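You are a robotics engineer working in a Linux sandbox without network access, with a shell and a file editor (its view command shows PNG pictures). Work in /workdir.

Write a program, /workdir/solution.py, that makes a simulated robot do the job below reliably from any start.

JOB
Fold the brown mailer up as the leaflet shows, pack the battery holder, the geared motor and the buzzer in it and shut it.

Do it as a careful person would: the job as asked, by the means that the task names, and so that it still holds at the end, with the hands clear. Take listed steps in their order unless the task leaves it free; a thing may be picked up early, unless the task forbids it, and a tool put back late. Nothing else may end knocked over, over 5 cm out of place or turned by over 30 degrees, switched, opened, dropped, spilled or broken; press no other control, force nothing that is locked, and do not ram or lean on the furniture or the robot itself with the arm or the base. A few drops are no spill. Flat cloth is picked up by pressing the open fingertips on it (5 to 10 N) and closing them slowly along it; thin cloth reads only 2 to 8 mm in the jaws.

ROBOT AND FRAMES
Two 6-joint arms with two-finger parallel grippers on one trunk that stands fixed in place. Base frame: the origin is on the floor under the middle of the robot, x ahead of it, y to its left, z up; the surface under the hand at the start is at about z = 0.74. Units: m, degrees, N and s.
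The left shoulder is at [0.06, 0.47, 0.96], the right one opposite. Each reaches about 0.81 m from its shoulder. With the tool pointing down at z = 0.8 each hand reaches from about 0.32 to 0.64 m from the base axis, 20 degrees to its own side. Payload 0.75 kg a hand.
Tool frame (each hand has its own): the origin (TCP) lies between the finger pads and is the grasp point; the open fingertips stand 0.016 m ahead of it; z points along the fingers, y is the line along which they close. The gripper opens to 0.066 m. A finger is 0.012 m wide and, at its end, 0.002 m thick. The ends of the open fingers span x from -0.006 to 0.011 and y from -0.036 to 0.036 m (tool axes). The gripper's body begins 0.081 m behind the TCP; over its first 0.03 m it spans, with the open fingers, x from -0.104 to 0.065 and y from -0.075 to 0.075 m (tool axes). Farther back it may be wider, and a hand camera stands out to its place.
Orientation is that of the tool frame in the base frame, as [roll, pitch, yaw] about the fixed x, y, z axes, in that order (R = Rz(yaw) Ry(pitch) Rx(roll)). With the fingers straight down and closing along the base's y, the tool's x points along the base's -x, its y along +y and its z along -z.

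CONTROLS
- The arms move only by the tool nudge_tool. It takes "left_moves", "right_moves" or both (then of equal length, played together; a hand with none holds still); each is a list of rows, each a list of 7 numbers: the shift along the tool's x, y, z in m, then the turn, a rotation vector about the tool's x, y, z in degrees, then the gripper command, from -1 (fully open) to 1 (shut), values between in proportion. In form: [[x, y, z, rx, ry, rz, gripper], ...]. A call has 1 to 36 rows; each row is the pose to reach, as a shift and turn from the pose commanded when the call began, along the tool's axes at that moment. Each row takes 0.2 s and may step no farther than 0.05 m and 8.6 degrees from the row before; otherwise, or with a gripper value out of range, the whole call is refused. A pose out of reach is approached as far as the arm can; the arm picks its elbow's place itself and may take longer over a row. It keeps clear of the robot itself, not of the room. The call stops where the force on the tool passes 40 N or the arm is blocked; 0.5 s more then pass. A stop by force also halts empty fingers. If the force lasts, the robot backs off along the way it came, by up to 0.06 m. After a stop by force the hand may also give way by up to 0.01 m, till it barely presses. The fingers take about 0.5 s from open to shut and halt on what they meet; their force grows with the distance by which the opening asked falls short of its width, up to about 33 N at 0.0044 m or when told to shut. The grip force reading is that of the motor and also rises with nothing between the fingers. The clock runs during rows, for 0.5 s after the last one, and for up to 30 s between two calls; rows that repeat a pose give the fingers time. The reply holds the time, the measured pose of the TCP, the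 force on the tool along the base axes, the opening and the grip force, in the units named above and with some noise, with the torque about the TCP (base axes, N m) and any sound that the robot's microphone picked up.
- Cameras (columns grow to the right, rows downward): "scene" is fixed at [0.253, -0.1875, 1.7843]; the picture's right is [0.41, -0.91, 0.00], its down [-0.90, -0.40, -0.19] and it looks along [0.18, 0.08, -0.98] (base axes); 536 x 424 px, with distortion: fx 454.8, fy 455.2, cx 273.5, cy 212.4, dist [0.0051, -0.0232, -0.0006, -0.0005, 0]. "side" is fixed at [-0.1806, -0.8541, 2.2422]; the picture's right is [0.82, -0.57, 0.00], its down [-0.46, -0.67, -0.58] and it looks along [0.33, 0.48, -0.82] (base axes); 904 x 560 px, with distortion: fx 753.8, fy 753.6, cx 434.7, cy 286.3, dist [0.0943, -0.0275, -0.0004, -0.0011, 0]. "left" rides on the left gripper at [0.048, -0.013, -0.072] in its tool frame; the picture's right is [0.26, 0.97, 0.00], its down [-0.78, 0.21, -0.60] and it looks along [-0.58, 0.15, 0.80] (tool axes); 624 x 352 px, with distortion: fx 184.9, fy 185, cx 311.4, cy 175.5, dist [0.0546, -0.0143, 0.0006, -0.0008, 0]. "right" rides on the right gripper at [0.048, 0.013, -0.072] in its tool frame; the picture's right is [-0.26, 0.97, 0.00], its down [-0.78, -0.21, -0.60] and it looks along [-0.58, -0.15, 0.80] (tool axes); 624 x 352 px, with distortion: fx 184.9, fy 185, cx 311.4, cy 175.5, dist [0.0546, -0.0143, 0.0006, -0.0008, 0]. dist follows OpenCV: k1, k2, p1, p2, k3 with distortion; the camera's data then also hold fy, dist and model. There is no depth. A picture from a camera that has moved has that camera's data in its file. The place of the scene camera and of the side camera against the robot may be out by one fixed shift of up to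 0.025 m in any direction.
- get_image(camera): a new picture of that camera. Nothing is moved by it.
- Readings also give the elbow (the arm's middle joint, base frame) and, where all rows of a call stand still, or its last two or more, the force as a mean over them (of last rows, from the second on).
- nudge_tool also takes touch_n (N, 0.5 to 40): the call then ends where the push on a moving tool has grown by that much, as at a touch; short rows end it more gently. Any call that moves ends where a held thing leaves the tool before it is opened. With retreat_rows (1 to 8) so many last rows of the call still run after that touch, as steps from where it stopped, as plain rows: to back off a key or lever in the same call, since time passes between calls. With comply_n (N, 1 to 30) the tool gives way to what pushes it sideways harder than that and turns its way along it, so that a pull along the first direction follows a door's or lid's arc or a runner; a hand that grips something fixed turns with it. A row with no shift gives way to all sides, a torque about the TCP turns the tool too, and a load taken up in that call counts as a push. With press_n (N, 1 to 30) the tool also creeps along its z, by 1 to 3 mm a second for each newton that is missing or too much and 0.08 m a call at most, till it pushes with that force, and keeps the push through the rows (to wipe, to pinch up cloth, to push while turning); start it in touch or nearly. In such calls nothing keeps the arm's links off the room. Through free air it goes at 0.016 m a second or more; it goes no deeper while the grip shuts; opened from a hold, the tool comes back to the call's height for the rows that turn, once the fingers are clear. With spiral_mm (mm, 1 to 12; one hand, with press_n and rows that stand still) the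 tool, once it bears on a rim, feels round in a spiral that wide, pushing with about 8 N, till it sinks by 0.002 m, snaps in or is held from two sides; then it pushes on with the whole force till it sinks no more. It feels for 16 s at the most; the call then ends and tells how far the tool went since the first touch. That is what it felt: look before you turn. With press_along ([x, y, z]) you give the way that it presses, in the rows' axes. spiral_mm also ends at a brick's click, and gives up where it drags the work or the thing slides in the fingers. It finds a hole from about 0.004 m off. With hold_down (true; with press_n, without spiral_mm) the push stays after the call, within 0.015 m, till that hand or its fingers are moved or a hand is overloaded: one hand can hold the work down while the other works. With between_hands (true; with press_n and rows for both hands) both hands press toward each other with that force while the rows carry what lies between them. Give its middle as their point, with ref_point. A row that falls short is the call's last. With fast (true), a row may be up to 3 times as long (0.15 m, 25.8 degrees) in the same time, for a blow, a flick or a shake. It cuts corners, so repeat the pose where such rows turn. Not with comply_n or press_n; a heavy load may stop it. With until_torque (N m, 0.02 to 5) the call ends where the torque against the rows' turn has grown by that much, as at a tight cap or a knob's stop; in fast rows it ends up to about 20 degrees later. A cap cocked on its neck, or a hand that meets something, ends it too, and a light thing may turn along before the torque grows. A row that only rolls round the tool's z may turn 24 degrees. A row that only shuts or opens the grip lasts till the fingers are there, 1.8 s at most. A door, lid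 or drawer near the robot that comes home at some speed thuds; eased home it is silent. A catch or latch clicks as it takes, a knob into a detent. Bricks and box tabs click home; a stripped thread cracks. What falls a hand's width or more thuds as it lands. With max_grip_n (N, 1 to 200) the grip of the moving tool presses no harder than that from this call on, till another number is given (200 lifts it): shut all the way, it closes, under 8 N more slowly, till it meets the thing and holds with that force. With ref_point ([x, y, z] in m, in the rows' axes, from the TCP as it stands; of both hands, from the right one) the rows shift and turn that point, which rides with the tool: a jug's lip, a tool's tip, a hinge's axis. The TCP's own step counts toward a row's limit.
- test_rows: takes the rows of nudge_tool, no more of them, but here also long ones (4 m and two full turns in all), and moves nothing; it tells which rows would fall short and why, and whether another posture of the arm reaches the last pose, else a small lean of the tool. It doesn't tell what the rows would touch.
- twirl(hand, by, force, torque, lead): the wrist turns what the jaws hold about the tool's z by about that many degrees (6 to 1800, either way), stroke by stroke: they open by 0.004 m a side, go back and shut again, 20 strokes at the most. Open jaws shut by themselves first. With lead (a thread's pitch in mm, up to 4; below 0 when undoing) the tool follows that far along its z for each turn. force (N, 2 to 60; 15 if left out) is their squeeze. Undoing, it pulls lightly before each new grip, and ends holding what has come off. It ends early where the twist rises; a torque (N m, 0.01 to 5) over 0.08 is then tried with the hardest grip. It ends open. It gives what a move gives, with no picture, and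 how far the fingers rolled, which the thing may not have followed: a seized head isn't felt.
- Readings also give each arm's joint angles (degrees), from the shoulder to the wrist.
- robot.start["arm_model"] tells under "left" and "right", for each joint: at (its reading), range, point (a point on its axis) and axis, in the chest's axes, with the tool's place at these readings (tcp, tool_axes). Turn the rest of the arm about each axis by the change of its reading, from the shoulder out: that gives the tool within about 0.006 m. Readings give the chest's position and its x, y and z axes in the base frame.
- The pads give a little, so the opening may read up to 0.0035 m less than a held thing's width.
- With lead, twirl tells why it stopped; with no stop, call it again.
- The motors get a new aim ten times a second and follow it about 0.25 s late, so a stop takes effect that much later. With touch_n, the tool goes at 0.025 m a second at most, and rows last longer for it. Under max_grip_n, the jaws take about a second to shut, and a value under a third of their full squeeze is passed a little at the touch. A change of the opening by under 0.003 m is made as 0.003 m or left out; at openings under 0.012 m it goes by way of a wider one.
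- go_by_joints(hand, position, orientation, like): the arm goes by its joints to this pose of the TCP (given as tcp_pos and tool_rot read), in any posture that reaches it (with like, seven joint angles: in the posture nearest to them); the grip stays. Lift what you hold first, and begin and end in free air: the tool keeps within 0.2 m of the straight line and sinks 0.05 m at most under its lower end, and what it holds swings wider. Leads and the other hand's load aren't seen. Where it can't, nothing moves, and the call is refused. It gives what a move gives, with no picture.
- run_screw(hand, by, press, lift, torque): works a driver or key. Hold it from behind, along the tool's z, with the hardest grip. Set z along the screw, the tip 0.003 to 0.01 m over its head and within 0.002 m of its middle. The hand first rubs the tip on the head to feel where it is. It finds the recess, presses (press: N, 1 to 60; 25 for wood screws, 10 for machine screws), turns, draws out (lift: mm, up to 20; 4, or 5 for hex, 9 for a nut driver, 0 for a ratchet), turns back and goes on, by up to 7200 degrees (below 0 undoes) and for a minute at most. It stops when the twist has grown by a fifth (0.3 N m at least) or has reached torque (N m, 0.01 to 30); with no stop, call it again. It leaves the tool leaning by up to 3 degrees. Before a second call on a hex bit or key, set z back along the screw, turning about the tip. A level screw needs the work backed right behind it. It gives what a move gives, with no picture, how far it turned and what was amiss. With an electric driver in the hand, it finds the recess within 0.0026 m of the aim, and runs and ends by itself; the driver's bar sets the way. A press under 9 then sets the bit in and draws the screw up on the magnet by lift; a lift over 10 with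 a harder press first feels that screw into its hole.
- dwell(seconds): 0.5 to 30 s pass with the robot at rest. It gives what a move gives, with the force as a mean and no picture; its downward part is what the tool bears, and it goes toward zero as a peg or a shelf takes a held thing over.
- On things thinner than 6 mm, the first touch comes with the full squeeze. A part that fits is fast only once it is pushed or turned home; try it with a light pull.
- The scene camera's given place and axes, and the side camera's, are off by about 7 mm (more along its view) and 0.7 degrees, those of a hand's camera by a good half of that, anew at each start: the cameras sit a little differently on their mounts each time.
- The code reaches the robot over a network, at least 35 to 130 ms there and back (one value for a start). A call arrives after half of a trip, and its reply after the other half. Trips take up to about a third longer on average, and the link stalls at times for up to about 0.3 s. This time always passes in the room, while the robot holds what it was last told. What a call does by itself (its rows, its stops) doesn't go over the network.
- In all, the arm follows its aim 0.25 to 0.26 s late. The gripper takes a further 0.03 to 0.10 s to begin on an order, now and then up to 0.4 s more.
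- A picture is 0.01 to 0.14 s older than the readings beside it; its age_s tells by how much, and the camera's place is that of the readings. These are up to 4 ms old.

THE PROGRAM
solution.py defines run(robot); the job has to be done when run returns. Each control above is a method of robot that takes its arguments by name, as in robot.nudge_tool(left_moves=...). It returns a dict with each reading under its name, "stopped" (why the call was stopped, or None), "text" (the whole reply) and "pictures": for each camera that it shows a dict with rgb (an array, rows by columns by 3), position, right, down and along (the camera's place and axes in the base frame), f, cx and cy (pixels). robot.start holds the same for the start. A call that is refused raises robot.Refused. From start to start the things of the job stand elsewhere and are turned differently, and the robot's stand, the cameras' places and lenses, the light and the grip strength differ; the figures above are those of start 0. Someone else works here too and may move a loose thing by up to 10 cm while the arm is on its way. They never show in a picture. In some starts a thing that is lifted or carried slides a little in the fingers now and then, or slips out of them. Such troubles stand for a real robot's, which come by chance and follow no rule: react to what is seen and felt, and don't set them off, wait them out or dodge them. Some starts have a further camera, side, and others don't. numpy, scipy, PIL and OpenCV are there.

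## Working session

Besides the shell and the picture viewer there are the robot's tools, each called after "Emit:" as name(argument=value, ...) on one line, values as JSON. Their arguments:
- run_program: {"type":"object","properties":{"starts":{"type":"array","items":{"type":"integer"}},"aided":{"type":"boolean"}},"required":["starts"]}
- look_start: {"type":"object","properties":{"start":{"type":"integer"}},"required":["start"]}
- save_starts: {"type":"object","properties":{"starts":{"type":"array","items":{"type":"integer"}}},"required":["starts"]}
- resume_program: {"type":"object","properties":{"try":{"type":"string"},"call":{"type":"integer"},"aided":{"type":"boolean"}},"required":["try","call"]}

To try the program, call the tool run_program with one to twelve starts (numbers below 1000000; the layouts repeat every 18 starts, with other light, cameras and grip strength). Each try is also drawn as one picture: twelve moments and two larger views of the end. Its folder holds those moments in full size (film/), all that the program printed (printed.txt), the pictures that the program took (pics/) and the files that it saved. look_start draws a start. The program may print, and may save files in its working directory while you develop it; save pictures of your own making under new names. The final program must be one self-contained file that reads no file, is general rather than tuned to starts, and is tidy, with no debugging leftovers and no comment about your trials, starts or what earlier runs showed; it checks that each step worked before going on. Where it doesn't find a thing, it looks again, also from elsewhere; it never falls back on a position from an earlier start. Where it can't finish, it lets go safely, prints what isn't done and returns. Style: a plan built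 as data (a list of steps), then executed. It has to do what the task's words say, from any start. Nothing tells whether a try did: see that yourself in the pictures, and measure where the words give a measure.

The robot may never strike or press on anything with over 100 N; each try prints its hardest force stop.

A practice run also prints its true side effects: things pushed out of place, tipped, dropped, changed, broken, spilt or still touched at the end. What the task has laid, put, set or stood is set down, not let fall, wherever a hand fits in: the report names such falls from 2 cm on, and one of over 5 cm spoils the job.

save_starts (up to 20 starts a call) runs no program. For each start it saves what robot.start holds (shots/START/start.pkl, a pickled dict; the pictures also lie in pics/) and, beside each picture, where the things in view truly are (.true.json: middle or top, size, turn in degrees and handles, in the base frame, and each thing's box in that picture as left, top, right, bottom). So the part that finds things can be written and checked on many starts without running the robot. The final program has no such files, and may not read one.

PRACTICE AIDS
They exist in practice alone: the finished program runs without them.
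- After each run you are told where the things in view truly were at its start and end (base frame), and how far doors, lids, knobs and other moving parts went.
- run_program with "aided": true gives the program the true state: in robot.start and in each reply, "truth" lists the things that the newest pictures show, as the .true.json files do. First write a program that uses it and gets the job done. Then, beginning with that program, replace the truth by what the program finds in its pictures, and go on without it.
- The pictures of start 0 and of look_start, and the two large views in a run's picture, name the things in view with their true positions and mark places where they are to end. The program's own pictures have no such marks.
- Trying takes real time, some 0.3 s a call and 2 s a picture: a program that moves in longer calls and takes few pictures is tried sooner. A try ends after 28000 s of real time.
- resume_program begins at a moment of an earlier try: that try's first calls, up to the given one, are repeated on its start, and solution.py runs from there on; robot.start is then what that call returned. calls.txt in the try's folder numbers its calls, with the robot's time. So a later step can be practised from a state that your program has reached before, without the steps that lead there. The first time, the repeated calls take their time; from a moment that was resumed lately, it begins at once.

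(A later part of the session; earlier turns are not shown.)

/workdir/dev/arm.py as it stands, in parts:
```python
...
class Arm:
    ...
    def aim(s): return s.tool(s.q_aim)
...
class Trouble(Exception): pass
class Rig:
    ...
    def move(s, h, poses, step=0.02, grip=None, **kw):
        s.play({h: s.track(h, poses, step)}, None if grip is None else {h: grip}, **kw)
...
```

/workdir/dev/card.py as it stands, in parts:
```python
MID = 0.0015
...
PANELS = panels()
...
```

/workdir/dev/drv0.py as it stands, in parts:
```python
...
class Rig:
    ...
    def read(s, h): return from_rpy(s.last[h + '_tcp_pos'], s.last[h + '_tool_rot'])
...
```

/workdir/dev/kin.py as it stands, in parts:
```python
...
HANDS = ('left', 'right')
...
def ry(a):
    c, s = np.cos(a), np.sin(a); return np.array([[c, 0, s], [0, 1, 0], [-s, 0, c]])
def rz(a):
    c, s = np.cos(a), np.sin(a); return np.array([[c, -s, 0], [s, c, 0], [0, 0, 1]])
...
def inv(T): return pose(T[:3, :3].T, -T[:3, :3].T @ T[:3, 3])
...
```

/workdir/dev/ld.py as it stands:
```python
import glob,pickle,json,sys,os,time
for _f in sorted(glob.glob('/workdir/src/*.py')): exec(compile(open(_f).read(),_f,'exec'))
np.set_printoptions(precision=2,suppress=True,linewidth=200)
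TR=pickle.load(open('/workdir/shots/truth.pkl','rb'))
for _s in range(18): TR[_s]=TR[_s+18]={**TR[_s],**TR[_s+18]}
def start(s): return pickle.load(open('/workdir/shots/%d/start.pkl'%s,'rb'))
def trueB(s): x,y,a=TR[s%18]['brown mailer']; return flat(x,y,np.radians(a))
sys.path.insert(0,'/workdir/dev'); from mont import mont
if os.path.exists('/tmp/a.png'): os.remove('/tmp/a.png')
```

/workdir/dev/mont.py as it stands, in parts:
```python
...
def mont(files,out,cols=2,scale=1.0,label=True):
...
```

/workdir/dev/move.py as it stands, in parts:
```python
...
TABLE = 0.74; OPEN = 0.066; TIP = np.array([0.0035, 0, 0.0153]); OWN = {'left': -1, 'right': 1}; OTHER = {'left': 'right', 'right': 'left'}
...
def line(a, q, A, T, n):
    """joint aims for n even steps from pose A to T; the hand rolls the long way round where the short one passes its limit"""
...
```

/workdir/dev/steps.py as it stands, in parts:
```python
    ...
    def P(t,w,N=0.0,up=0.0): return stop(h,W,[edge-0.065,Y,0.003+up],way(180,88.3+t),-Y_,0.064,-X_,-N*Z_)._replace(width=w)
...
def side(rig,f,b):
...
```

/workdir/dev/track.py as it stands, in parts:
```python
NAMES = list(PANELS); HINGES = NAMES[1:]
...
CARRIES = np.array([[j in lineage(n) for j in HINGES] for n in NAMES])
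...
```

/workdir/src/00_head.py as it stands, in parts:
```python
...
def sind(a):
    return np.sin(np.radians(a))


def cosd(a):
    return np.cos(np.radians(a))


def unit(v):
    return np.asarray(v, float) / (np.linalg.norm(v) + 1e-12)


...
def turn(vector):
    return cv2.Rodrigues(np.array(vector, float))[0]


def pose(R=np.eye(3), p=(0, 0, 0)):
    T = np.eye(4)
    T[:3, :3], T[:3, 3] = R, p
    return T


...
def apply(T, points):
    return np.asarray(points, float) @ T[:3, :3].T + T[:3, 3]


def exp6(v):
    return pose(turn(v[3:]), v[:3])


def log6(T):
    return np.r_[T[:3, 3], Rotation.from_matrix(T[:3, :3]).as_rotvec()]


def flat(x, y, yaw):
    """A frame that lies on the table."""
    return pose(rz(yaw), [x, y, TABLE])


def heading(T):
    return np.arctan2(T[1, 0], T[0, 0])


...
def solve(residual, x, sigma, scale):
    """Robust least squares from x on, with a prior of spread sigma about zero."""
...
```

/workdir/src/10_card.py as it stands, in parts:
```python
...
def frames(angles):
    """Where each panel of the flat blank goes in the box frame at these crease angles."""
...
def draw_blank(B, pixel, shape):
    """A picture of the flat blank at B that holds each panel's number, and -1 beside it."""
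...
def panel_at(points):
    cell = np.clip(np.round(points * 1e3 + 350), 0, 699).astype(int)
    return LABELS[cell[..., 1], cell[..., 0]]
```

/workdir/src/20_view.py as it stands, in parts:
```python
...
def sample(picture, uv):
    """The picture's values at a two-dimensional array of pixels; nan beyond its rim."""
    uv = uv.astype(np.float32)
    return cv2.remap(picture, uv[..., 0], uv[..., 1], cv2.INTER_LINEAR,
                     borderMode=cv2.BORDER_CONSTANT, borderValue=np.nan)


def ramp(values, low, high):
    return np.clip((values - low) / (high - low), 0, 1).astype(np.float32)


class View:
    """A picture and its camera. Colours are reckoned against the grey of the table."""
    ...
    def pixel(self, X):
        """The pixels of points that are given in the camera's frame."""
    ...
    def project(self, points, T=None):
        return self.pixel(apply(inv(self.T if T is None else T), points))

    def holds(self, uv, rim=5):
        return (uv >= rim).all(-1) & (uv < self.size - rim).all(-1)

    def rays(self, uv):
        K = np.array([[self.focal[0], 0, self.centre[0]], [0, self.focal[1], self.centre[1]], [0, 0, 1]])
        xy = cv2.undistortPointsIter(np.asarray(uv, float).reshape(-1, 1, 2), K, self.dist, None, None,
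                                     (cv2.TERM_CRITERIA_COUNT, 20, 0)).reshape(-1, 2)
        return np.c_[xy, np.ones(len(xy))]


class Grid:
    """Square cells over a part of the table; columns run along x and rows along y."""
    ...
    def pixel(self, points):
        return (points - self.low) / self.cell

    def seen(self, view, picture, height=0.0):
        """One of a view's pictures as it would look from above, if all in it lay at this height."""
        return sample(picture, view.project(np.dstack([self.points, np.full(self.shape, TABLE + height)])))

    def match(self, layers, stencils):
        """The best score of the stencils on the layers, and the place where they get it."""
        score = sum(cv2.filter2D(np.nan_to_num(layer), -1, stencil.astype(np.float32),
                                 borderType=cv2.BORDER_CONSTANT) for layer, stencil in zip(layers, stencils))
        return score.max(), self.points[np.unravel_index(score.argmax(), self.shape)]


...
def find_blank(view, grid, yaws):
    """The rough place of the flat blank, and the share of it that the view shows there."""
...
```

View /tmp/a.png

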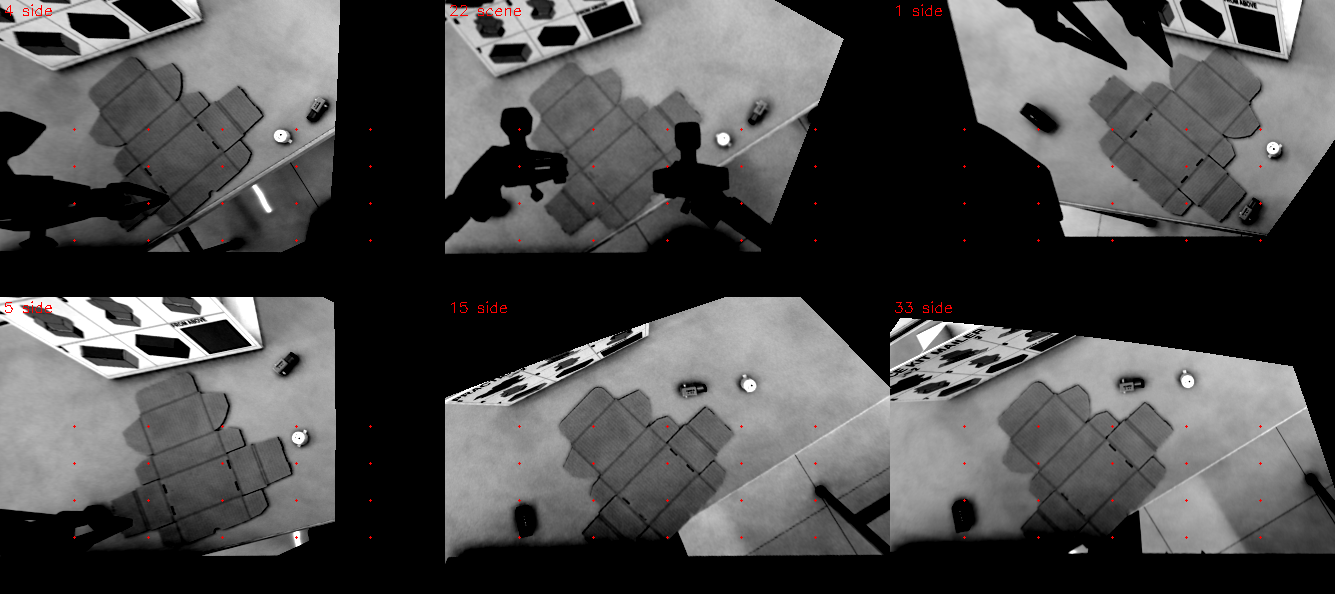

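```bash
cd /workdir && cat > /tmp/t.py <<'E'
exec(open('/workdir/dev/ld.py').read())
def find_edges(view,B):
    grid=Grid((0.1,-0.6),(0.65,0.6),0.003)
    light=np.nan_to_num(grid.seen(view,view.light)); free=cv2.erode((grid.seen(view,view.bare)>0.5).astype(np.uint8),np.ones((9,9)))>0
    light=light-cv2.GaussianBlur(light,(0,0),2.5)
    slope=np.stack(np.gradient(light)[::-1],-1)[free]; P=grid.points[free]; out=[]
    for a in np.arange(-45,45.1,0.5):
        n=np.array([cosd(a),sind(a)]); near=(apply(B,CORNERS)[:,:2]@n).min()
        k=((P@n-near+0.07)/0.003).astype(int); ok=(k>0)&(k<28)
        S=np.abs(np.bincount(k[ok],np.clip(slope[ok]@n,-0.02,0.02)/0.02*0.003,28))
        out.append((S.max(),a,near-0.07+0.003*(S.argmax()+.5),near))
    return out
ims=[]
g=Grid((0.1,-0.6),(0.65,0.6),0.0052)
for s in range(36):
    st=start(s); v=View(st['pictures']['scene']); B,sc=find_blank(v,Grid(*WORKSPACE,0.008),np.radians(np.arange(-150,-30,3)))
    t0=time.time(); o=np.array(find_edges(v,B)); b=o[o[:,0].argmax()]; far=o[np.abs(o[:,1]-b[1])>6]; c=far[far[:,0].argmax()]
    if s<18: L=globals().setdefault('L',{}); L[s]='%.2f a=%.0f d=%.3f gap=%.0f | %.2f a=%.0f'%(b[0],b[1],b[2],(b[3]-b[2])*1e3,c[0],c[1])
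    else: print(s-18,L[s-18],'   ','%.2f a=%.0f d=%.3f gap=%.0f | %.2f a=%.0f'%(b[0],b[1],b[2],(b[3]-b[2])*1e3,c[0],c[1]))
print(time.time()-t0)
E
python3 /tmp/t.py
```

```text
0 0.15 a=0 d=0.203 gap=18 | 0.05 a=6     0.35 a=0 d=0.197 gap=18 | 0.08 a=-8
1 0.62 a=-9 d=0.284 gap=12 | 0.24 a=0     0.48 a=-8 d=0.272 gap=12 | 0.30 a=0
2 0.31 a=0 d=0.172 gap=-12 | 0.07 a=-6     0.37 a=0 d=0.207 gap=-6 | 0.14 a=-16
3 0.07 a=45 d=-0.049 gap=-1 | 0.04 a=11     0.05 a=45 d=-0.056 gap=11 | 0.03 a=-45
4 0.35 a=33 d=0.266 gap=9 | 0.13 a=0     0.38 a=32 d=0.260 gap=6 | 0.19 a=0
5 0.32 a=14 d=0.146 gap=66 | 0.24 a=0     0.37 a=0 d=0.218 gap=-7 | 0.20 a=13
6 0.47 a=-0 d=0.194 gap=-10 | 0.13 a=-8     0.27 a=0 d=0.186 gap=-4 | 0.09 a=-8
7 0.39 a=9 d=0.163 gap=-12 | 0.36 a=0     0.16 a=10 d=0.160 gap=-9 | 0.09 a=1
8 0.03 a=10 d=0.127 gap=-9 | 0.03 a=-45     0.03 a=-7 d=0.138 gap=-13 | 0.03 a=45
9 0.20 a=8 d=0.127 gap=-13 | 0.07 a=26     0.18 a=8 d=0.151 gap=-13 | 0.08 a=18
10 0.04 a=-38 d=0.100 gap=21 | 0.04 a=-10     0.04 a=-20 d=0.137 gap=-1 | 0.03 a=-44
11 0.08 a=44 d=-0.037 gap=18 | 0.08 a=29     0.07 a=42 d=-0.006 gap=8 | 0.06 a=26
12 0.21 a=14 d=0.179 gap=-9 | 0.09 a=6     0.10 a=16 d=0.172 gap=6 | 0.10 a=0
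13 0.50 a=-14 d=0.263 gap=-10 | 0.12 a=-2     0.35 a=-14 d=0.237 gap=-12 | 0.28 a=0
14 0.09 a=2 d=0.179 gap=-12 | 0.06 a=-4     0.08 a=-2 d=0.180 gap=-12 | 0.06 a=-36
15 0.15 a=34 d=0.154 gap=-9 | 0.09 a=5     0.23 a=34 d=0.177 gap=-9 | 0.06 a=44
16 0.23 a=-8 d=0.192 gap=-9 | 0.08 a=-14     0.43 a=-8 d=0.187 gap=-3 | 0.07 a=42
17 0.21 a=10 d=0.151 gap=39 | 0.16 a=0     0.12 a=-2 d=0.219 gap=-13 | 0.07 a=26
0.02835869789123535
```

```bash
cd /workdir && cat > /tmp/t.py <<'E'
exec(open('/workdir/dev/ld.py').read())
rows={n:[] for n in ('battery holder','geared motor','buzzer')}
for s in range(36):
    st=start(s)
    for cam in ('left','right','scene'):
        p=st['pictures'][cam]; v=View(p)
        for n in rows:
            x,y,a=TR[s][n]; P=np.array([x,y,0.755]); X=apply(inv(v.T),P)
            if X[2]>0.05 and v.holds(v.pixel(X),25): rows[n].append((cam=='scene',np.linalg.norm(X)/v.focal[0],s,cam))
ims=[]
for n,L in rows.items():
    L.sort(); L=L[:5]+[l for l in L if l[0]][:3]
    for _,d,s,cam in L:
        p=start(s)['pictures'][cam]; v=View(p); x,y,a=TR[s][n]; g=Grid((-0.06,-0.06),(0.06,0.06),0.0008)
        P=apply(flat(x,y,np.radians(a)),np.dstack([g.points,np.full(g.shape,0.017)])); uv=v.project(P).astype(np.float32)
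        ims.append(cv2.remap(p['rgb'][...,::-1].copy(),uv[...,0],uv[...,1],cv2.INTER_CUBIC))
mont(ims,'/tmp/a.png',8,1.0)
E
python3 /tmp/t.py
```

```text
(no output)
```

View /tmp/a.png

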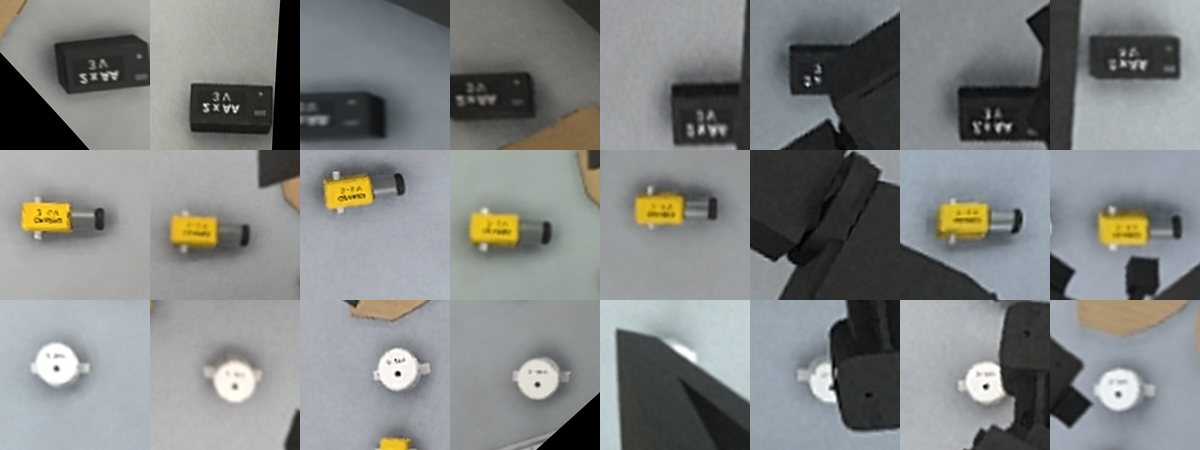

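```bash
cd /workdir && python3 - <<'E'
s=open('src/20_view.py').read()
i=s.index('    def match(self'); 
s=s[:i]+'''    def best(self, score):
        """The highest of the cells' scores, and its x and y."""
        return score.max(), *self.points[np.unravel_index(score.argmax(), self.shape)]


def correlate(picture, stencil):
    return cv2.filter2D(picture, -1, stencil.astype(np.float32), borderType=cv2.BORDER_CONSTANT)


WORKSPACE = ((0.1, -0.7), (0.85, 0.7))


def find_blank(view, yaws):
    """The rough place of the flat blank, and the share of it that the view shows there."""
    grid = Grid(*WORKSPACE, 0.007)
    card = np.nan_to_num(grid.seen(view, view.brown - view.bare))
    n = int(0.33 / grid.cell)
    found = []
    for yaw in yaws:
        shape = (draw_blank(pose(rz(yaw)), lambda p: p / grid.cell + n, (2 * n + 1,) * 2) >= 0).astype(np.float32)
        stencil = 2 * shape - cv2.dilate(shape, np.ones((5, 5)))
        found.append((*grid.best(correlate(card, stencil / np.abs(stencil).sum())), yaw))
    score, *place = max(found)
    return flat(*place), score


def find_table_edges(view, B):
    """The straight lines that pass close before the flat blank, each as its normal and its offset along that."""
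    grid = Grid((0.1, -0.6), (0.65, 0.6), 0.003)
    light = np.nan_to_num(grid.seen(view, view.light))
    free = cv2.erode((grid.seen(view, view.bare) > 0.5).astype(np.uint8), np.ones((9, 9))) > 0
    slope = np.stack(np.gradient(light - cv2.GaussianBlur(light, (0, 0), 2.5))[::-1], -1)[free]
    lines = []
    for angle in np.arange(-45, 45.1, 0.5):
        normal = np.array([cosd(angle), sind(angle)])
        first = (apply(B, CORNERS)[:, :2] @ normal).min() - 0.08
        band = ((grid.points[free] @ normal - first) / grid.cell).astype(int)
        near = (band > 0) & (band < 36)
        length = np.abs(np.bincount(band[near], np.clip(slope[near] @ normal / 0.02, -1, 1) * grid.cell, 36))
        lines.append((length.max(), *normal, first + grid.cell * length.argmax()))
    edges = [line[1:] for i, line in enumerate(lines) if line[0] > 0.1 and line == max(lines[max(i - 12, 0):i + 13])]
    return np.array(edges + [(1, 0, min(apply(B, CORNERS)[:, 0].min(), 0.2))])


def oblong(x0, x1, width):
    return np.array(list(product((x0, x1), (-width / 2, width / 2)))) * 1e-3


Thing = namedtuple('Thing', 'width spot feature parts')   # spot: where it is gripped, along its length
THINGS = {  # parts: outline, height, and the feature's value there
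    'battery holder': Thing(0.034, 0.0, lambda v: ramp(v.light, 0.7, 0.4), [(oblong(-34, 34, 34), 0.018, 1)]),
    'buzzer': Thing(0.033, 0.0, lambda v: ramp(v.light, 0.9, 1.35),
                    [(oblong(-24, 24, 8), 0.002, 0.7),
                     (0.0165 * np.c_[cosd(np.arange(0, 360, 15)), sind(np.arange(0, 360, 15))], 0.017, 1)]),
    'geared motor': Thing(0.023, -0.003, lambda v: ramp(v.yellow, 0.12, 0.22) - 0.4 * ramp(v.light, 0.7, 0.3),
                          [(oblong(25, 32.5, 17), 0.017, -0.4), (oblong(4, 25, 20), 0.017, -0.15),
                           (oblong(-32.5, 4.5, 22.5), 0.019, 1)])}


def match_thing(view, thing, grid, yaws, lean):
    """The best likeness of a thing within the grid, and its x, y and yaw; lean is the parallax for each metre."""
    feature = np.nan_to_num(grid.seen(view, thing.feature(view), 0.009))
    n, rim = int(0.07 / grid.cell), 2 * int(0.01 / grid.cell) + 1
    found = []
    for yaw in yaws:
        shape = np.zeros((2 * n + 1,) * 2, np.float32)
        for outline, height, value in thing.parts:
            corners = np.concatenate([outline @ rz(yaw)[:2, :2].T + lean * (z - 0.009) for z in (0, height)])
            hull = cv2.convexHull(np.round(8 * (corners / grid.cell + n)).astype(np.int32))
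            cv2.fillConvexPoly(shape, hull, value, shift=3)
        weight = cv2.dilate(np.float32(shape != 0), cv2.getStructuringElement(cv2.MORPH_ELLIPSE, (rim, rim)))
        weight /= weight.sum()
        shape = cv2.GaussianBlur(shape, (0, 0), 0.8)
        shape -= (shape * weight).sum()
        spread = np.abs(correlate(feature ** 2, weight) - correlate(feature, weight) ** 2) + 0.1 ** 2
        likeness = correlate(feature, shape * weight) / np.sqrt(spread * (shape ** 2 * weight).sum())
        found.append((*grid.best(likeness), yaw))
    return max(found)


def find_thing(view, name, window=WORKSPACE):
    """Where a thing lies on the table, and how alike the picture is there, from 0 to 1."""
    thing = THINGS[name]
    _, x, y, _ = match_thing(view, thing, Grid(*window, 0.004), np.radians(np.arange(0, 360, 20)), np.zeros(2))
    eye, spot = view.T[:3, 3], np.array([x, y])
    lean = np.clip((spot - eye[:2]) / (eye[2] - TABLE - 0.009), -2, 2)
    grid = Grid(spot - 0.07, spot + 0.07, 0.0015)
    score, *place = match_thing(view, thing, grid, np.radians(np.arange(0, 360, 5)), lean)
    return flat(*place), score


'''
open('src/20_view.py','w').write(s)
E
cat > /tmp/t.py <<'E'
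exec(open('/workdir/dev/ld.py').read())
R={n:[] for n in THINGS}
for s in range(36):
    st=start(s); v=View(st['pictures']['scene']); B,sc=find_blank(v,np.radians(np.arange(-150,-30,3))); d=B[:2,3]-trueB(s)[:2,3]
    for n in THINGS:
        t0=time.time(); T,sc=find_thing(v,n); x,y,a=TR[s][n]; e=np.linalg.norm(T[:2,3]-d-[x,y]); m=360 if 'mot' in n else 180
        R[n].append((sc,s,e*1e3,(np.degrees(heading(T))-a+m/2)%m-m/2))
print(time.time()-t0)
for n,L in R.items(): print(n,' '.join('%.2f'%sc+('[s%d BAD]'%s if e>25 else '(%.0f)'%a if abs(a)>8 else '') for sc,s,e,a in sorted(L)))
E
python3 /tmp/t.py
```

```text
0.4557828903198242
battery holder 0.60[s34 BAD] 0.60[s16 BAD] 0.61[s25 BAD] 0.62[s35 BAD] 0.64[s28 BAD] 0.64[s8 BAD] 0.64[s12 BAD] 0.65[s9 BAD] 0.65[s27 BAD] 0.65[s29 BAD] 0.66[s22 BAD] 0.67[s17 BAD] 0.67[s3 BAD] 0.67[s26 BAD] 0.68[s7 BAD] 0.68[s33 BAD] 0.70[s4 BAD] 0.71[s10 BAD] 0.71[s21 BAD] 0.72[s32 BAD] 0.74 0.83 0.84 0.85 0.87 0.88 0.88 0.88 0.90 0.90 0.90 0.91 0.91 0.91 0.91 0.91
buzzer 0.50[s30 BAD] 0.55[s32 BAD] 0.57[s23 BAD] 0.57[s6 BAD] 0.60[s28 BAD] 0.62[s17 BAD] 0.75(13) 0.78 0.78(33) 0.79(-28) 0.79(33) 0.80(-14) 0.80 0.80 0.80(8) 0.81 0.81 0.82 0.82 0.83 0.83 0.83 0.83 0.85 0.85 0.85 0.86(-9) 0.87 0.87 0.88 0.88 0.88 0.89 0.89 0.90 0.91
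geared motor 0.66[s2 BAD] 0.67[s35 BAD] 0.72[s20 BAD] 0.75(20) 0.75 0.79 0.79[s14 BAD] 0.80 0.80 0.81(11) 0.81(10) 0.81 0.82[s23 BAD] 0.82(-13) 0.82 0.85(9) 0.85 0.85 0.85(10) 0.86 0.86 0.86(-9) 0.86 0.86[s16 BAD] 0.86 0.86[s31 BAD] 0.87 0.87 0.87 0.88 0.88 0.90 0.90[s6 BAD] 0.90 0.90 0.91
```

```bash
cd /workdir && cat > /tmp/t.py <<'E'
exec(open('/workdir/dev/ld.py').read())
ims=[]
for s in (2,35,20,14,23,16,31,6):
    st=start(s); p=st['pictures']['scene']; v=View(p); n='geared motor'
    T,sc=find_thing(v,n); x,y,a=TR[s][n]
    for c in (T[:2,3],np.array([x,y])):
        g=Grid(c-0.08,c+0.0799,0.002); ims.append(np.nan_to_num(g.seen(v,p['rgb'][...,::-1].astype(np.float32))).astype(np.uint8)); Y=np.nan_to_num(g.seen(v,v.yellow)); L=g.seen(v,v.light); print(s,'%.2f %.2f'%(Y.max(),L.ravel()[Y.argmax()]),end=' | ')
mont(ims,'/tmp/a.png',16,1.0)
E
python3 /tmp/t.py
```

```text
2 0.02 0.25 | 2 0.05 0.48 | 35 0.10 0.32 | 35 0.02 0.07 | 20 0.02 0.31 | 20 0.02 0.27 | 14 0.30 0.76 | 14 0.30 0.75 | 23 0.30 0.75 | 23 0.30 0.81 | 16 0.32 0.78 | 16 0.33 0.78 | 31 0.33 0.74 | 31 0.33 0.77 | 6 0.33 0.75 | 6 0.33 0.73 | 
```

View /tmp/a.png

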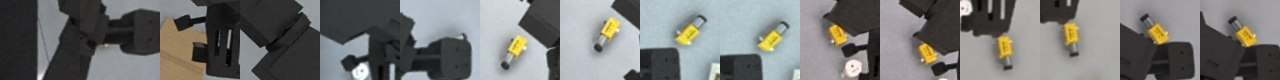

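```bash
cd /workdir && python3 - <<'E'
s=open('src/20_view.py').read()
s=s.replace('''        weight /= weight.sum()
''','''        weight /= weight.sum()
        level = ramp(correlate(feature, (shape == 1) / (shape == 1).sum()), 0.2, 0.45)
''').replace("found.append((*grid.best(likeness), yaw))","found.append((*grid.best(likeness * level), yaw))")
open('src/20_view.py','w').write(s)
E
cat > src/30_fit.py <<'E'
# ---------------------------------------------------------------- fitting the mailer's shape to pictures

def lay_marks(step=0.005):
    """Points along the panels' edges and dark lines: panel, place, normal, and a line's crease (-1 for an edge)."""
    marks = []

    def add(name, a, b, crease):
        n, along = int(np.linalg.norm(b - a) / step), unit(b - a)
        marks.extend((NAMES.index(name), *(a + (b - a) * (k + 0.5) / n), along[1], -along[0], crease) for k in range(n))

    for name, (parent, pin, axis, outline) in PANELS.items():
        for a, b in zip(outline, np.roll(outline, -1, 0)):
            add(name, a, b, -1)
        if parent and not name.endswith(('top', 'inner')):
            a, *_, b = outline[np.abs((outline - pin[:2]) @ [axis[1], axis[0]]) < 1e-4]
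            trim = (b - a) * (0.36 if name.endswith('outer') else 0.06)
            add(name, a + trim, b - trim, NAMES.index(name))
    for x, y in product((-0.0905, 0.0905), (-0.041, 0.021)):
        add('base', np.array([x, y]), np.array([x, y + 0.0201]), 0)
    marks = np.array(marks)
    marks = marks[(np.abs(marks[:, 1]) < SIDE_END - 0.001) | (np.abs(marks[:, 2]) < 0.018)]
    return marks[:, 0].astype(int), marks[:, 1:3], np.c_[marks[:, 3:5], np.zeros(len(marks))], marks[:, 5].astype(int)


MARKS = lay_marks()
Sighting = namedtuple('Sighting', 'panel point normal uv sigma reach expected')
Fit = namedtuple('Fit', 'B angles cameras good expected information')


def placed(B, angles):
    return np.array([B @ T for T in frames(angles).values()])


def moved(F, panel, points):
    return np.einsum('nij,nj->ni', F[panel, :3, :3], points) + F[panel, :3, 3]


def cast(F, eye, rays):
    """The nearest panel along each ray, and how many ray lengths away it is."""
    origin, way = np.einsum('pi,pij->pj', eye - F[:, :3, 3], F[:, :3, :3])[:, None], rays @ F[:, :3, :3]
    depth = (MID - origin[..., 2]) / (way[..., 2] + 1e-12)
    hit = (panel_at(origin[..., :2] + depth[..., None] * way[..., :2]) == np.arange(len(F))[:, None]) & (depth > 0)
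    depth = np.where(hit, depth, np.inf)
    return np.where(hit.any(0), depth.argmin(0), -1), depth.min(0)


def peak(score, offsets):
    """Where each row of scores peaks, and how high; of like peaks the one nearer the middle wins."""
    score = np.nan_to_num(score, nan=-1)
    k = np.clip(np.argmax(score * (1 - 0.3 * np.abs(offsets) / offsets[-1]), 1), 1, len(offsets) - 2)
    before, top, after = (score[np.arange(len(k)), k + i] for i in (-1, 0, 1))
    true = (before > 0) & (after > 0) & (top >= before) & (top >= after)
    shift = 0.5 * (offsets[1] - offsets[0]) * (before - after) / np.minimum(before - 2 * top + after, -1e-6)
    return offsets[k] + shift, np.where(true, top, 0)


def sight_marks(view, T, F, angles, reach):
    """Seeks the visible marks within reach millimetres of where a camera at T should show them."""
    panel, point, normal, crease = MARKS
    eye = T[:3, 3]
    to_eye = np.einsum('nji,nj->ni', F[panel, :3, :3], eye - F[panel, :3, 3]) - np.c_[point, np.full(len(point), MID)]
    cut_shows = ((to_eye * normal).sum(1) > 0) & (crease < 0)
    point = np.c_[point, np.where((to_eye[:, 2] > 0) != cut_shows, 2 * MID, 0)]
    X = apply(inv(T), moved(F, panel, point))
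    uv = view.pixel(X)
    unfolded = np.array([abs(angles.get(name, 0)) < 12 for name in NAMES])[crease] & (to_eye[:, 2] > 0)
    shown = (((crease < 0) | unfolded) & (np.hypot(X[:, 0], X[:, 1]) < 2 * X[:, 2]) & (X[:, 2] > 0.02)
             & view.holds(uv) & (np.abs(to_eye[:, 2]) > 0.1 * np.linalg.norm(to_eye, axis=1)))
    if not shown.any():
        return None
    panel, point, normal, crease, X, uv = (a[shown] for a in (panel, point, normal, crease, X, uv))
    along, across = (view.project(moved(F, panel, point + 0.001 * d), T) - uv for d in (np.cross(EZ, normal), normal))
    along /= np.linalg.norm(along, axis=1)[:, None] + 1e-9
    per_mm = along[:, 1] * across[:, 0] - along[:, 0] * across[:, 1]
    out = along[:, ::-1] * [1, -1] * np.sign(per_mm)[:, None]
    scale = view.focal[0] * 0.001 / np.linalg.norm(X, axis=1)
    aside = (2.5 + 2.5 * scale)[:, None] * out
    (inner, _), (outer, depth) = (cast(F, eye, view.rays(uv + k * aside) @ T[:3, :3].T) for k in (-1, 1))
    bent = np.abs((F[panel, :3, 2] * F[outer, :3, 2]).sum(1)) < 0.9
    is_line = (crease >= 0) & (outer >= 0) & ~bent
    is_rim = (crease < 0) & (outer < 0)
    is_step = (crease < 0) & (outer >= 0) & bent & (depth > X[:, 2] + 0.012)

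    reach = max(round(reach * np.median(scale)), 2)
    offsets = np.arange(-reach, reach + 0.01, 0.5)
    N, L = out[:, None], 2 * along[:, None]
    G, W = uv[:, None] + offsets[:, None] * N, np.clip(4 * np.abs(per_mm), 2.5, 12)[:, None, None] * N

    def light(at):
        return sum(sample(view.light, at + k * L) for k in (-1, 0, 1)) / 3 + 0.005

    def least(picture, middle, away):
        return np.minimum(sample(picture, middle - away), sample(picture, middle + away))

    a, b = light(G - W), light(G + W)
    on_card = (np.minimum(a, b) > 0.3) & (least(view.warmth, G, W) > 0.08)
    rim = (sample(view.warmth, G - 1.5 * N) - sample(view.warmth, G + 1.5 * N)) / 0.05
    line = (1 - (light(G - 0.2 * W) + light(G) + light(G + 0.2 * W)) / (1.5 * (a + b))) / 0.035
    step = np.abs(np.log(light(G - 1.5 * N) / light(G + 1.5 * N))) / 0.08
    score = np.select([is_rim[:, None] & (least(view.light, G, 3.5 * N) > 0.33),
                       (is_line & (np.abs(per_mm) > 0.35))[:, None] & on_card & (np.abs(a - b) < 0.2 * a),
                       is_step[:, None] & on_card], [rim, line, step], -1)
    offset, height = peak(score, offsets)
    expected = (inner == panel) & (is_line | is_rim | is_step) & (least(view.light, uv[None], aside)[0] > 0.33)
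    ok = expected & (height > 1)
    sigma = np.hypot(0.5, np.where(is_step, 1.2, 0.3) * scale)
    return Sighting(panel[ok], point[ok], out[ok], (uv + offset[:, None] * out)[ok], sigma[ok], reach,
                    np.bincount(panel[ok | expected & ~is_line], minlength=len(NAMES)))


def misses(view, T, seen, points):
    return ((view.project(points, T) - seen.uv) * seen.normal).sum(1)


def fit_card(views, B, angles, loose, place=(0.01, 0.04), shake=(0.0007, 0.005), reaches=(14, 9, 6, 4, 3)):
    """Fits the box's place, its crease angles and the cameras' poses to the views.

    loose gives the spread of uncertain creases; place and shake give the spread in shift and turn of the box and
    of the cameras.
    """
    n = 3 + len(CREASES)
    first = np.array([angles.get(name, 0.0) for name in CREASES])
    spread = [loose.get(name, 3.0 if abs(angle) > 3 else 0.3) for name, angle in zip(CREASES, first)]
    prior = 1 / np.r_[place[0], place, np.radians(spread), np.tile(np.repeat(shake, 3), len(views))] ** 2
    x = np.zeros(len(prior))

    def state():
        box, folds = B @ pose(rz(x[2]), [x[0], x[1], 0]), dict(zip(CREASES, first + np.degrees(x[3:n])))
        cameras = [B @ exp6(d) @ inv(B) @ view.T for view, d in zip(views, x[n:].reshape(-1, 6))]
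        return box, folds, cameras, placed(box, folds)

    for reach, repeat in product(reaches, range(3)):
        box, folds, cameras, F = state()
        if repeat == 0:
            sightings = [sight_marks(view, T, F, folds, reach) for view, T in zip(views, cameras)]
        axes = np.array([T[:3, :3] @ PANELS[name].axis for name, T in zip(CREASES, F[1:])])
        pins = np.array([apply(T, PANELS[name].pin) for name, T in zip(CREASES, F[1:])])
        information, slope = np.zeros((len(x), len(x))), np.zeros(len(x))
        good, expected = np.zeros((2, len(NAMES)), int)
        for k, (view, T, seen) in enumerate(zip(views, cameras, sightings)):
            if seen is None:
                continue
            P = moved(F, seen.panel, seen.point)
            miss = misses(view, T, seen, P)
            pull = np.stack([(misses(view, T, seen, P + e) - miss) / 1e-5 for e in 1e-5 * np.eye(3)], 1)
            whole = np.c_[pull @ B[:3, :3], np.cross(P - B[:3, 3], pull) @ B[:3, :3]]
            J = np.zeros((len(P), len(x)))
            J[:, :3] = whole[:, [0, 1, 5]]
            J[:, 3:n] = (np.cross(P[:, None] - pins, pull[:, None]) * axes).sum(2) * CARRIES[seen.panel]
            J[:, n + 6 * k:n + 6 * k + 6] = -whole
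            weight = 1 / (3 * (np.maximum(seen.sigma, seen.reach / 5) ** 2 + miss ** 2))
            information += J.T @ (J * weight[:, None])
            slope += J.T @ (weight * miss)
            good += np.bincount(seen.panel[np.abs(miss) < 2.2 * seen.sigma], minlength=len(NAMES))
            expected += seen.expected
        x -= np.linalg.solve(information + np.diag(prior), slope + prior * x)
    return Fit(*state()[:3], good, expected, information)


def agreement(views, B, angles):
    """How many more of the marks the views show than they lack, if the box stood so."""
    F = placed(B, angles)
    sightings = filter(None, (sight_marks(view, view.T, F, angles, 5) for view in views))
    return sum(len(seen.panel) - 0.4 * seen.expected.sum() for seen in sightings)


def find_box(view, B, angles):
    """The rough place, within a hand's length of B, where the box's outline covers the brown in a view from above."""
    grid = Grid(B[:2, 3] - 0.48, B[:2, 3] + 0.48, 0.005)
    card = np.nan_to_num(grid.seen(view, view.brown - view.bare))
    near = np.linalg.norm(grid.points - B[:2, 3], axis=-1) < 0.15
    eye, n = view.T[:3, 3] - B[:3, 3], int(0.33 / grid.cell)
    found = []
    for yaw in heading(B) + np.radians(np.arange(-45, 46, 2.5)):
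        shape = np.zeros((2 * n + 1,) * 2, np.float32)
        for T, panel in zip(placed(pose(rz(yaw)), angles), PANELS.values()):
            P = apply(T, np.c_[panel.outline, np.full(len(panel.outline), MID)])
            shadow = eye[:2] + (P[:, :2] - eye[:2]) * eye[2] / (eye[2] - P[:, 2:])
            cv2.fillPoly(shape, [np.round(8 * (shadow / grid.cell + n)).astype(np.int32)], 1, shift=3)
        found.append((*grid.best(correlate(card, shape) * near), yaw))
    return flat(*max(found)[1:])


E
cat > src/40_arm.py <<'E'
# ---------------------------------------------------------------- the arms

SHOULDER = {'left': np.array([0.06, 0.47, 0.96]), 'right': np.array([0.06, -0.47, 0.96])}
UPPER_ARM, FOREARM, HAND = np.array([0.06, 0, 0.3]), 0.3, 0.1997
JOINT_AXES = (2, 1, 1, 2, 1, 2)
JOINT_SIGNS = {'left': np.array([-1, 1, 1, -1, 1, -1]), 'right': np.ones(6)}
JOINT_LOW, JOINT_HIGH = np.radians([[-174, -103, 3, -174, -104, -174], [174, 69, 177, 174, 125, 174]])
MASSES = [(1, 0.8, (0.02, 0, 0.21)), (2, 0.32, (0, 0, 0.1)), (3, 0.41, (0, 0, -0.05)), (4, 0.115, (0, 0, 0.04)),
          (5, 0.85, (-0.015, 0, -0.105))]                       # joint, kilograms, place in the joint's frame
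SAG = np.radians([0, 0.14, 0.11, 0.55, 0.15, 0])                # for each N m of the arm's weight
GIVE = np.radians([0.75, 0.15, 0.16, 0.8, 0.35, 2.0])           # for each N m that the tool exerts
PLAY = np.radians([0.12, 0.1, 0.42, 0.18, 0.2, 0.22])           # by how much friction keeps a joint short
PLAY_UNDER_LOAD = np.radians([0, 0.075, 0, 0, 0, 0])
FLAW_SPREAD = np.repeat([0.003, 0.005, 0.005, 0.008, 0.015, 0.06], 3)   # stand, camera mount and joint zeros
OPEN, TIP = 0.066, np.array([0.0035, 0, 0.0153])
REACH, CLEAR_OF_TRUNK = 0.58, 0.26                              # the wrist's greatest radius and its least x


def chain(hand, q):
    """The frame after each joint; the last is the tool's."""
    R, axes = np.eye(3), []
    for angle, axis in zip(q, JOINT_AXES):
        R = R @ (rz if axis == 2 else ry)(angle)
        axes.append(R)
    elbow = SHOULDER[hand] + axes[1] @ UPPER_ARM
    wrist = elbow + axes[2][:, 2] * FOREARM
    return list(map(pose, axes, (SHOULDER[hand], SHOULDER[hand], elbow, wrist, wrist, wrist + R[:, 2] * HAND)))


def joints_for(hand, T, near):
    """The joint angles nearest to near that put the tool at T, or None."""
    wrist = T[:3, 3] - T[:3, 2] * HAND - SHOULDER[hand]
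    a, b, d = np.linalg.norm(UPPER_ARM), FOREARM, np.linalg.norm(wrist)
    if d >= a + b:
        return None
    crook = np.arctan2(UPPER_ARM[0], UPPER_ARM[2])
    q1 = np.arctan2(wrist[1], wrist[0])
    q2 = np.arctan2(np.hypot(*wrist[:2]), wrist[2]) - np.arccos((a * a + d * d - b * b) / (2 * a * d)) - crook
    q3 = np.pi - np.arccos((a * a + b * b - d * d) / (2 * a * b)) + crook
    M = (rz(q1) @ ry(q2 + q3)).T @ T[:3, :3]
    postures = np.array([[q1, q2, q3, np.arctan2(s * M[1, 2], s * M[0, 2]), s * np.arccos(np.clip(M[2, 2], -1, 1)),
                          np.arctan2(s * M[2, 1], -s * M[2, 0])] for s in (1, -1)])
    change = (postures - near + np.pi) % (2 * np.pi) - np.pi
    return near + change[np.abs(change).sum(1).argmin()]


def within_limits(q, margin=0.0):
    return q is not None and (q > JOINT_LOW + margin).all() and (q < JOINT_HIGH - margin).all()


def joint_torques(hand, q, push):
    """The torques on the joints from the arm's weight, and those that make the tool exert the wrench push."""
    links = chain(hand, q)
    weight, load = np.zeros((2, 6))
    for j, (T, k) in enumerate(zip(links, JOINT_AXES)):
        axis, origin = T[:3, k], T[:3, 3]
        moment = sum(mass * (apply(links[i], place) - origin) for i, mass, place in MASSES if i >= j)
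        weight[j] = 9.81 * (moment[0] * axis[1] - moment[1] * axis[0])
        load[j] = axis @ (np.cross(links[-1][:3, 3] - origin, push[:3]) + push[3:])
    return weight, load


Stop = namedtuple('Stop', 'T width push')


def way(azimuth, dip):
    return np.array([cosd(dip) * cosd(azimuth), cosd(dip) * sind(azimuth), -sind(dip)])


def inward(dip):
    return way(180, dip)


def stop(hand, B, tip, along, x_hint=-EY, width=0.0, finger=None, push=(0, 0, 0)):
    """A place on a hand's way, given in the frame B with X toward the hand's own side.

    tip is where the fingertips are, or the one that lies toward finger; push is the force that they exert.
    """
    mirror = np.array([OWN[hand], 1, 1])
    z = unit(mirror * along)
    y = unit(np.cross(z, mirror * x_hint))
    offset = TIP if finger is None else TIP + EY * np.sign(y @ (mirror * finger)) * (width / 2 + 0.001)
    T = B @ pose(np.c_[np.cross(y, z), y, z], mirror * tip) @ pose(p=-offset)
    force = B[:3, :3] @ (mirror * push)
    return Stop(T, width, np.r_[force, np.cross(T[:3, :3] @ offset, force)])


class Arm:
    """One arm's readings, its flaws as the survey found them, and what it was last told."""

    def __init__(self, hand, start):
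        self.hand, self.flaws, self.finger_marks = hand, np.zeros(18), []
        self.take(start)
        self.halt()
        self.opening = OPEN
        self.given_mount = inv(self.read) @ View(start['pictures'][hand]).given

    def take(self, reply):
        rotation = Rotation.from_euler('xyz', reply[f'{self.hand}_tool_rot'], degrees=True)
        self.read = pose(rotation.as_matrix(), reply[f'{self.hand}_tcp_pos'])
        self.width = reply[f'{self.hand}_grip_width']
        rough = np.radians(np.delete(reply[f'{self.hand}_joint angles'], 2)) * JOINT_SIGNS[self.hand]
        fine = joints_for(self.hand, self.read, rough)
        self.q = fine if fine is not None and np.abs(fine - rough).max() < 0.02 else rough

    def halt(self):
        """After a stop the motors hold the measured pose, and bear the arm's weight by themselves."""
        self.command, self.aim, self.strained = self.read, self.q, self.q
        self.push, self.lag = np.zeros((2, 6))
        self.bias = SAG * joint_torques(self.hand, self.q, self.push)[0]

    def stand(self, flaws):
        return pose(p=SHOULDER[self.hand]) @ exp6(flaws[:6]) @ pose(p=-SHOULDER[self.hand])

    def tool(self, q=None, flaws=None):
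        """Where the tool truly is at these joint readings."""
        flaws = self.flaws if flaws is None else flaws
        return self.stand(flaws) @ chain(self.hand, (self.q if q is None else q) + flaws[12:])[-1]

    def mount(self, flaws=None):
        return self.given_mount @ exp6((self.flaws if flaws is None else flaws)[6:12])

    def joints(self, T, near):
        q = joints_for(self.hand, inv(self.stand(self.flaws)) @ T, near + self.flaws[12:])
        return None if q is None else q - self.flaws[12:]

    def order(self, q, push):
        """Sets the command that brings the joints to q against weight and friction, with the tool exerting push."""
        weight, load = joint_torques(self.hand, q, push)
        strained = q + GIVE * load
        self.lag = np.clip(self.lag + (strained - self.strained) / np.radians(0.1), -1, 1)
        self.aim, self.strained, self.push = q, strained, push
        friction = (PLAY + PLAY_UNDER_LOAD * np.abs(weight)) * self.lag
        self.command = chain(self.hand, strained - SAG * weight + friction + self.bias)[-1]

    def row(self):
        return np.r_[self.aim, self.opening, self.push]

    def line(self, q, T, n):
        """Joint aims for n even steps from q to T; the hand rolls the long way round where the short one is barred."""
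        A = self.tool(q)
        lean = Rotation.align_vectors([T[:3, 2]], [A[:3, 2]])[0].as_rotvec()
        roll = heading((turn(lean) @ A[:3, :3]).T @ T[:3, :3])
        shares, path = np.arange(1, n + 1) / n, []
        for k in shares:
            q = self.joints(pose(turn(lean * k) @ A[:3, :3] @ rz(roll * k), A[:3, 3] + (T - A)[:3, 3] * k), q)
            if q is None:
                raise Trouble(f'a place is beyond the reach of the {self.hand} hand')
            path.append(q)
        path = np.array(path)
        path[:, 5] -= shares * 2 * np.pi * np.round(q[5] / (2 * np.pi))
        if not within_limits(path):
            raise Trouble(f'a joint of the {self.hand} arm would pass its limit')
        return path

    def rows(self, stops, step):
        """Rows of joint aims, opening and push along straight lines through the stops."""
        rows = [self.row()]
        for T, width, push in [stops] if isinstance(stops, Stop) else stops:
            q, had, wanted = rows[-1][:6], rows[-1][6:], np.r_[width, push]
            eighth = log6(inv(self.tool(q)) @ self.tool(self.line(q, T, 8)[0]))
            n = 1 + int(max(8 * np.linalg.norm(eighth[:3]) / step, 8 * np.linalg.norm(eighth[3:]) / np.radians(6),
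                            abs(width - had[0]) / 0.02, np.linalg.norm(push[:3] - had[1:4]) / 4))
            rows.extend(np.c_[self.line(q, T, n), np.linspace(had, wanted, n + 1)[1:]])
        return np.array(rows[1:])


class Rig:
    """The robot's controls, and what is known of the things on the table."""

    def __init__(self, robot):
        self.robot, self.text = robot, ''
        self.arms = {hand: Arm(hand, robot.start) for hand in HANDS}
        self.scene = None                       # the scene camera's true pose
        self.B, self.angles = None, {}          # the box frame and the crease angles
        self.table = None                       # the part of the table that is known to be there and free
        self.things, self.packed = {}, set()
        self.locked = set()                     # the sides whose tabs have clicked home

    def take(self, reply):
        self.text = reply['text']
        for arm in self.arms.values():
            arm.take(reply)
        if reply['stopped'] or 'out of reach' in self.text:
            for arm in self.arms.values():
                arm.halt()
            raise Trouble(reply['stopped'] or 'a move fell short')

    def jump(self, hand, q):
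        """Moves by the joints, in free air. This also ends what a stop has left in the motors."""
        arm = self.arms[hand]
        arm.bias = np.zeros(6)
        arm.order(q, np.zeros(6))
        self.take(self.robot.go_by_joints(
            hand=hand, position=arm.command[:3, 3].tolist(),
            orientation=Rotation.from_matrix(arm.command[:3, :3]).as_euler('xyz', degrees=True).tolist(),
            like=np.insert(np.degrees(q * JOINT_SIGNS[hand]), 2, 0).tolist()))

    def play(self, paths, **options):
        """Plays the hands' rows together, the shorter path drawn out to the length of the longer."""
        n = max(map(len, paths.values()))
        for first in range(0, n, 36):
            shares, moves = (np.arange(first, min(first + 36, n)) + 1) / n, {}
            if first == 0:
                paths = {hand: np.r_[[self.arms[hand].row()], path] for hand, path in paths.items()}
            for hand, path in paths.items():
                arm, rows = self.arms[hand], []
                back = inv(arm.command)
                for row in np.stack([np.interp(shares, np.linspace(0, 1, len(path)), c) for c in path.T], 1):
                    arm.order(row[:6], row[7:])
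                    arm.opening, move = row[6], log6(back @ arm.command)
                    rows.append(np.r_[move[:3], np.degrees(move[3:]), np.clip(1 - 2 * row[6] / OPEN, -1, 1)].tolist())
                moves[f'{hand}_moves'] = rows
            self.take(self.robot.nudge_tool(**moves, **options))

    def both(self, stops, step=0.01, **options):
        self.play({hand: self.arms[hand].rows(own, step) for hand, own in stops.items()}, **options)

    def go(self, hand, stops, step=0.01, **options):
        self.both({hand: stops}, step, **options)

    def fly(self, stops):
        """A quick move through free air, with the grip's full force allowed again."""
        for hand in stops:
            self.arms[hand].bias = np.zeros(6)
        self.both(stops, 0.03, max_grip_n=200)

    def swing(self, hand, q):
        """Moves along a straight line in the joints, and rests at its end."""
        arm = self.arms[hand]
        tools = [arm.tool(on_the_way) for on_the_way in np.linspace(arm.aim, q, 21)]
        steps = np.array([log6(inv(A) @ B) for A, B in zip(tools, tools[1:])]).reshape(-1, 2, 3)
        n = 1 + int(20 * (np.linalg.norm(steps, axis=2) / [0.032, np.radians(6.5)]).max())
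        last = np.r_[q, OPEN, np.zeros(6)]
        self.play({hand: np.r_[np.linspace(arm.row(), last, n + 1)[1:], [last, last]]})

    def settle(self, hand, tolerance=0.001, tries=2):
        """Takes up what friction has left between a free hand and its aim."""
        arm = self.arms[hand]
        for _ in range(tries):
            if np.linalg.norm((arm.tool() - arm.tool(arm.aim))[:3, 3]) < tolerance:
                return
            short = arm.aim - arm.q
            off = np.abs(short) > np.radians([0.06, 0.06, 0.08, 0.2, 0.12, 0.4])
            arm.bias = arm.bias + np.where(off & (np.sign(short) * arm.lag >= 0.5), 0.9 * short, 0)
            arm.lag = np.where(off, np.sign(short), arm.lag)
            self.play({hand: [arm.row()] * 2})

    def wait(self, seconds):
        self.take(self.robot.dwell(seconds=seconds))

    def look(self, camera):
        view = View(self.robot.get_image(camera=camera)['pictures'][camera])
        if camera in HANDS:
            arm = self.arms[camera]
            q = joints_for(camera, view.given @ inv(arm.given_mount), arm.q)
            arm.q = arm.q if q is None else q
            view.T = arm.tool() @ arm.mount()
        elif self.scene is not None:
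            view.T = self.scene
        return view


E
ls runs/005_start14 | head -20; ls runs/053_start14/*.pkl | wc -l; grep -n "MASS\|masses" dev/arm.py | cut -c1-250
```

```text
calls.txt
ck_cal.pkl
ck_hold.pkl
film.png
printed.txt
solution.py
24
8:    masses = [(1, 0.8, apply(c[1], [0.02, 0, 0.21])), (2, 0.32, apply(c[2], [0, 0, 0.1])), (3, 0.41, apply(c[2], [0, 0, 0.25])), (4, 0.115, apply(c[4], [0, 0, 0.04])), (5, 0.85, apply(c[5], [-0.015, 0, -0.105]))]
12:        out[j] = sum(9.81 * m * ((p - c[j][:3, 3]) @ [a[1], -a[0], 0]) for i, m, p in masses if i >= j)
```

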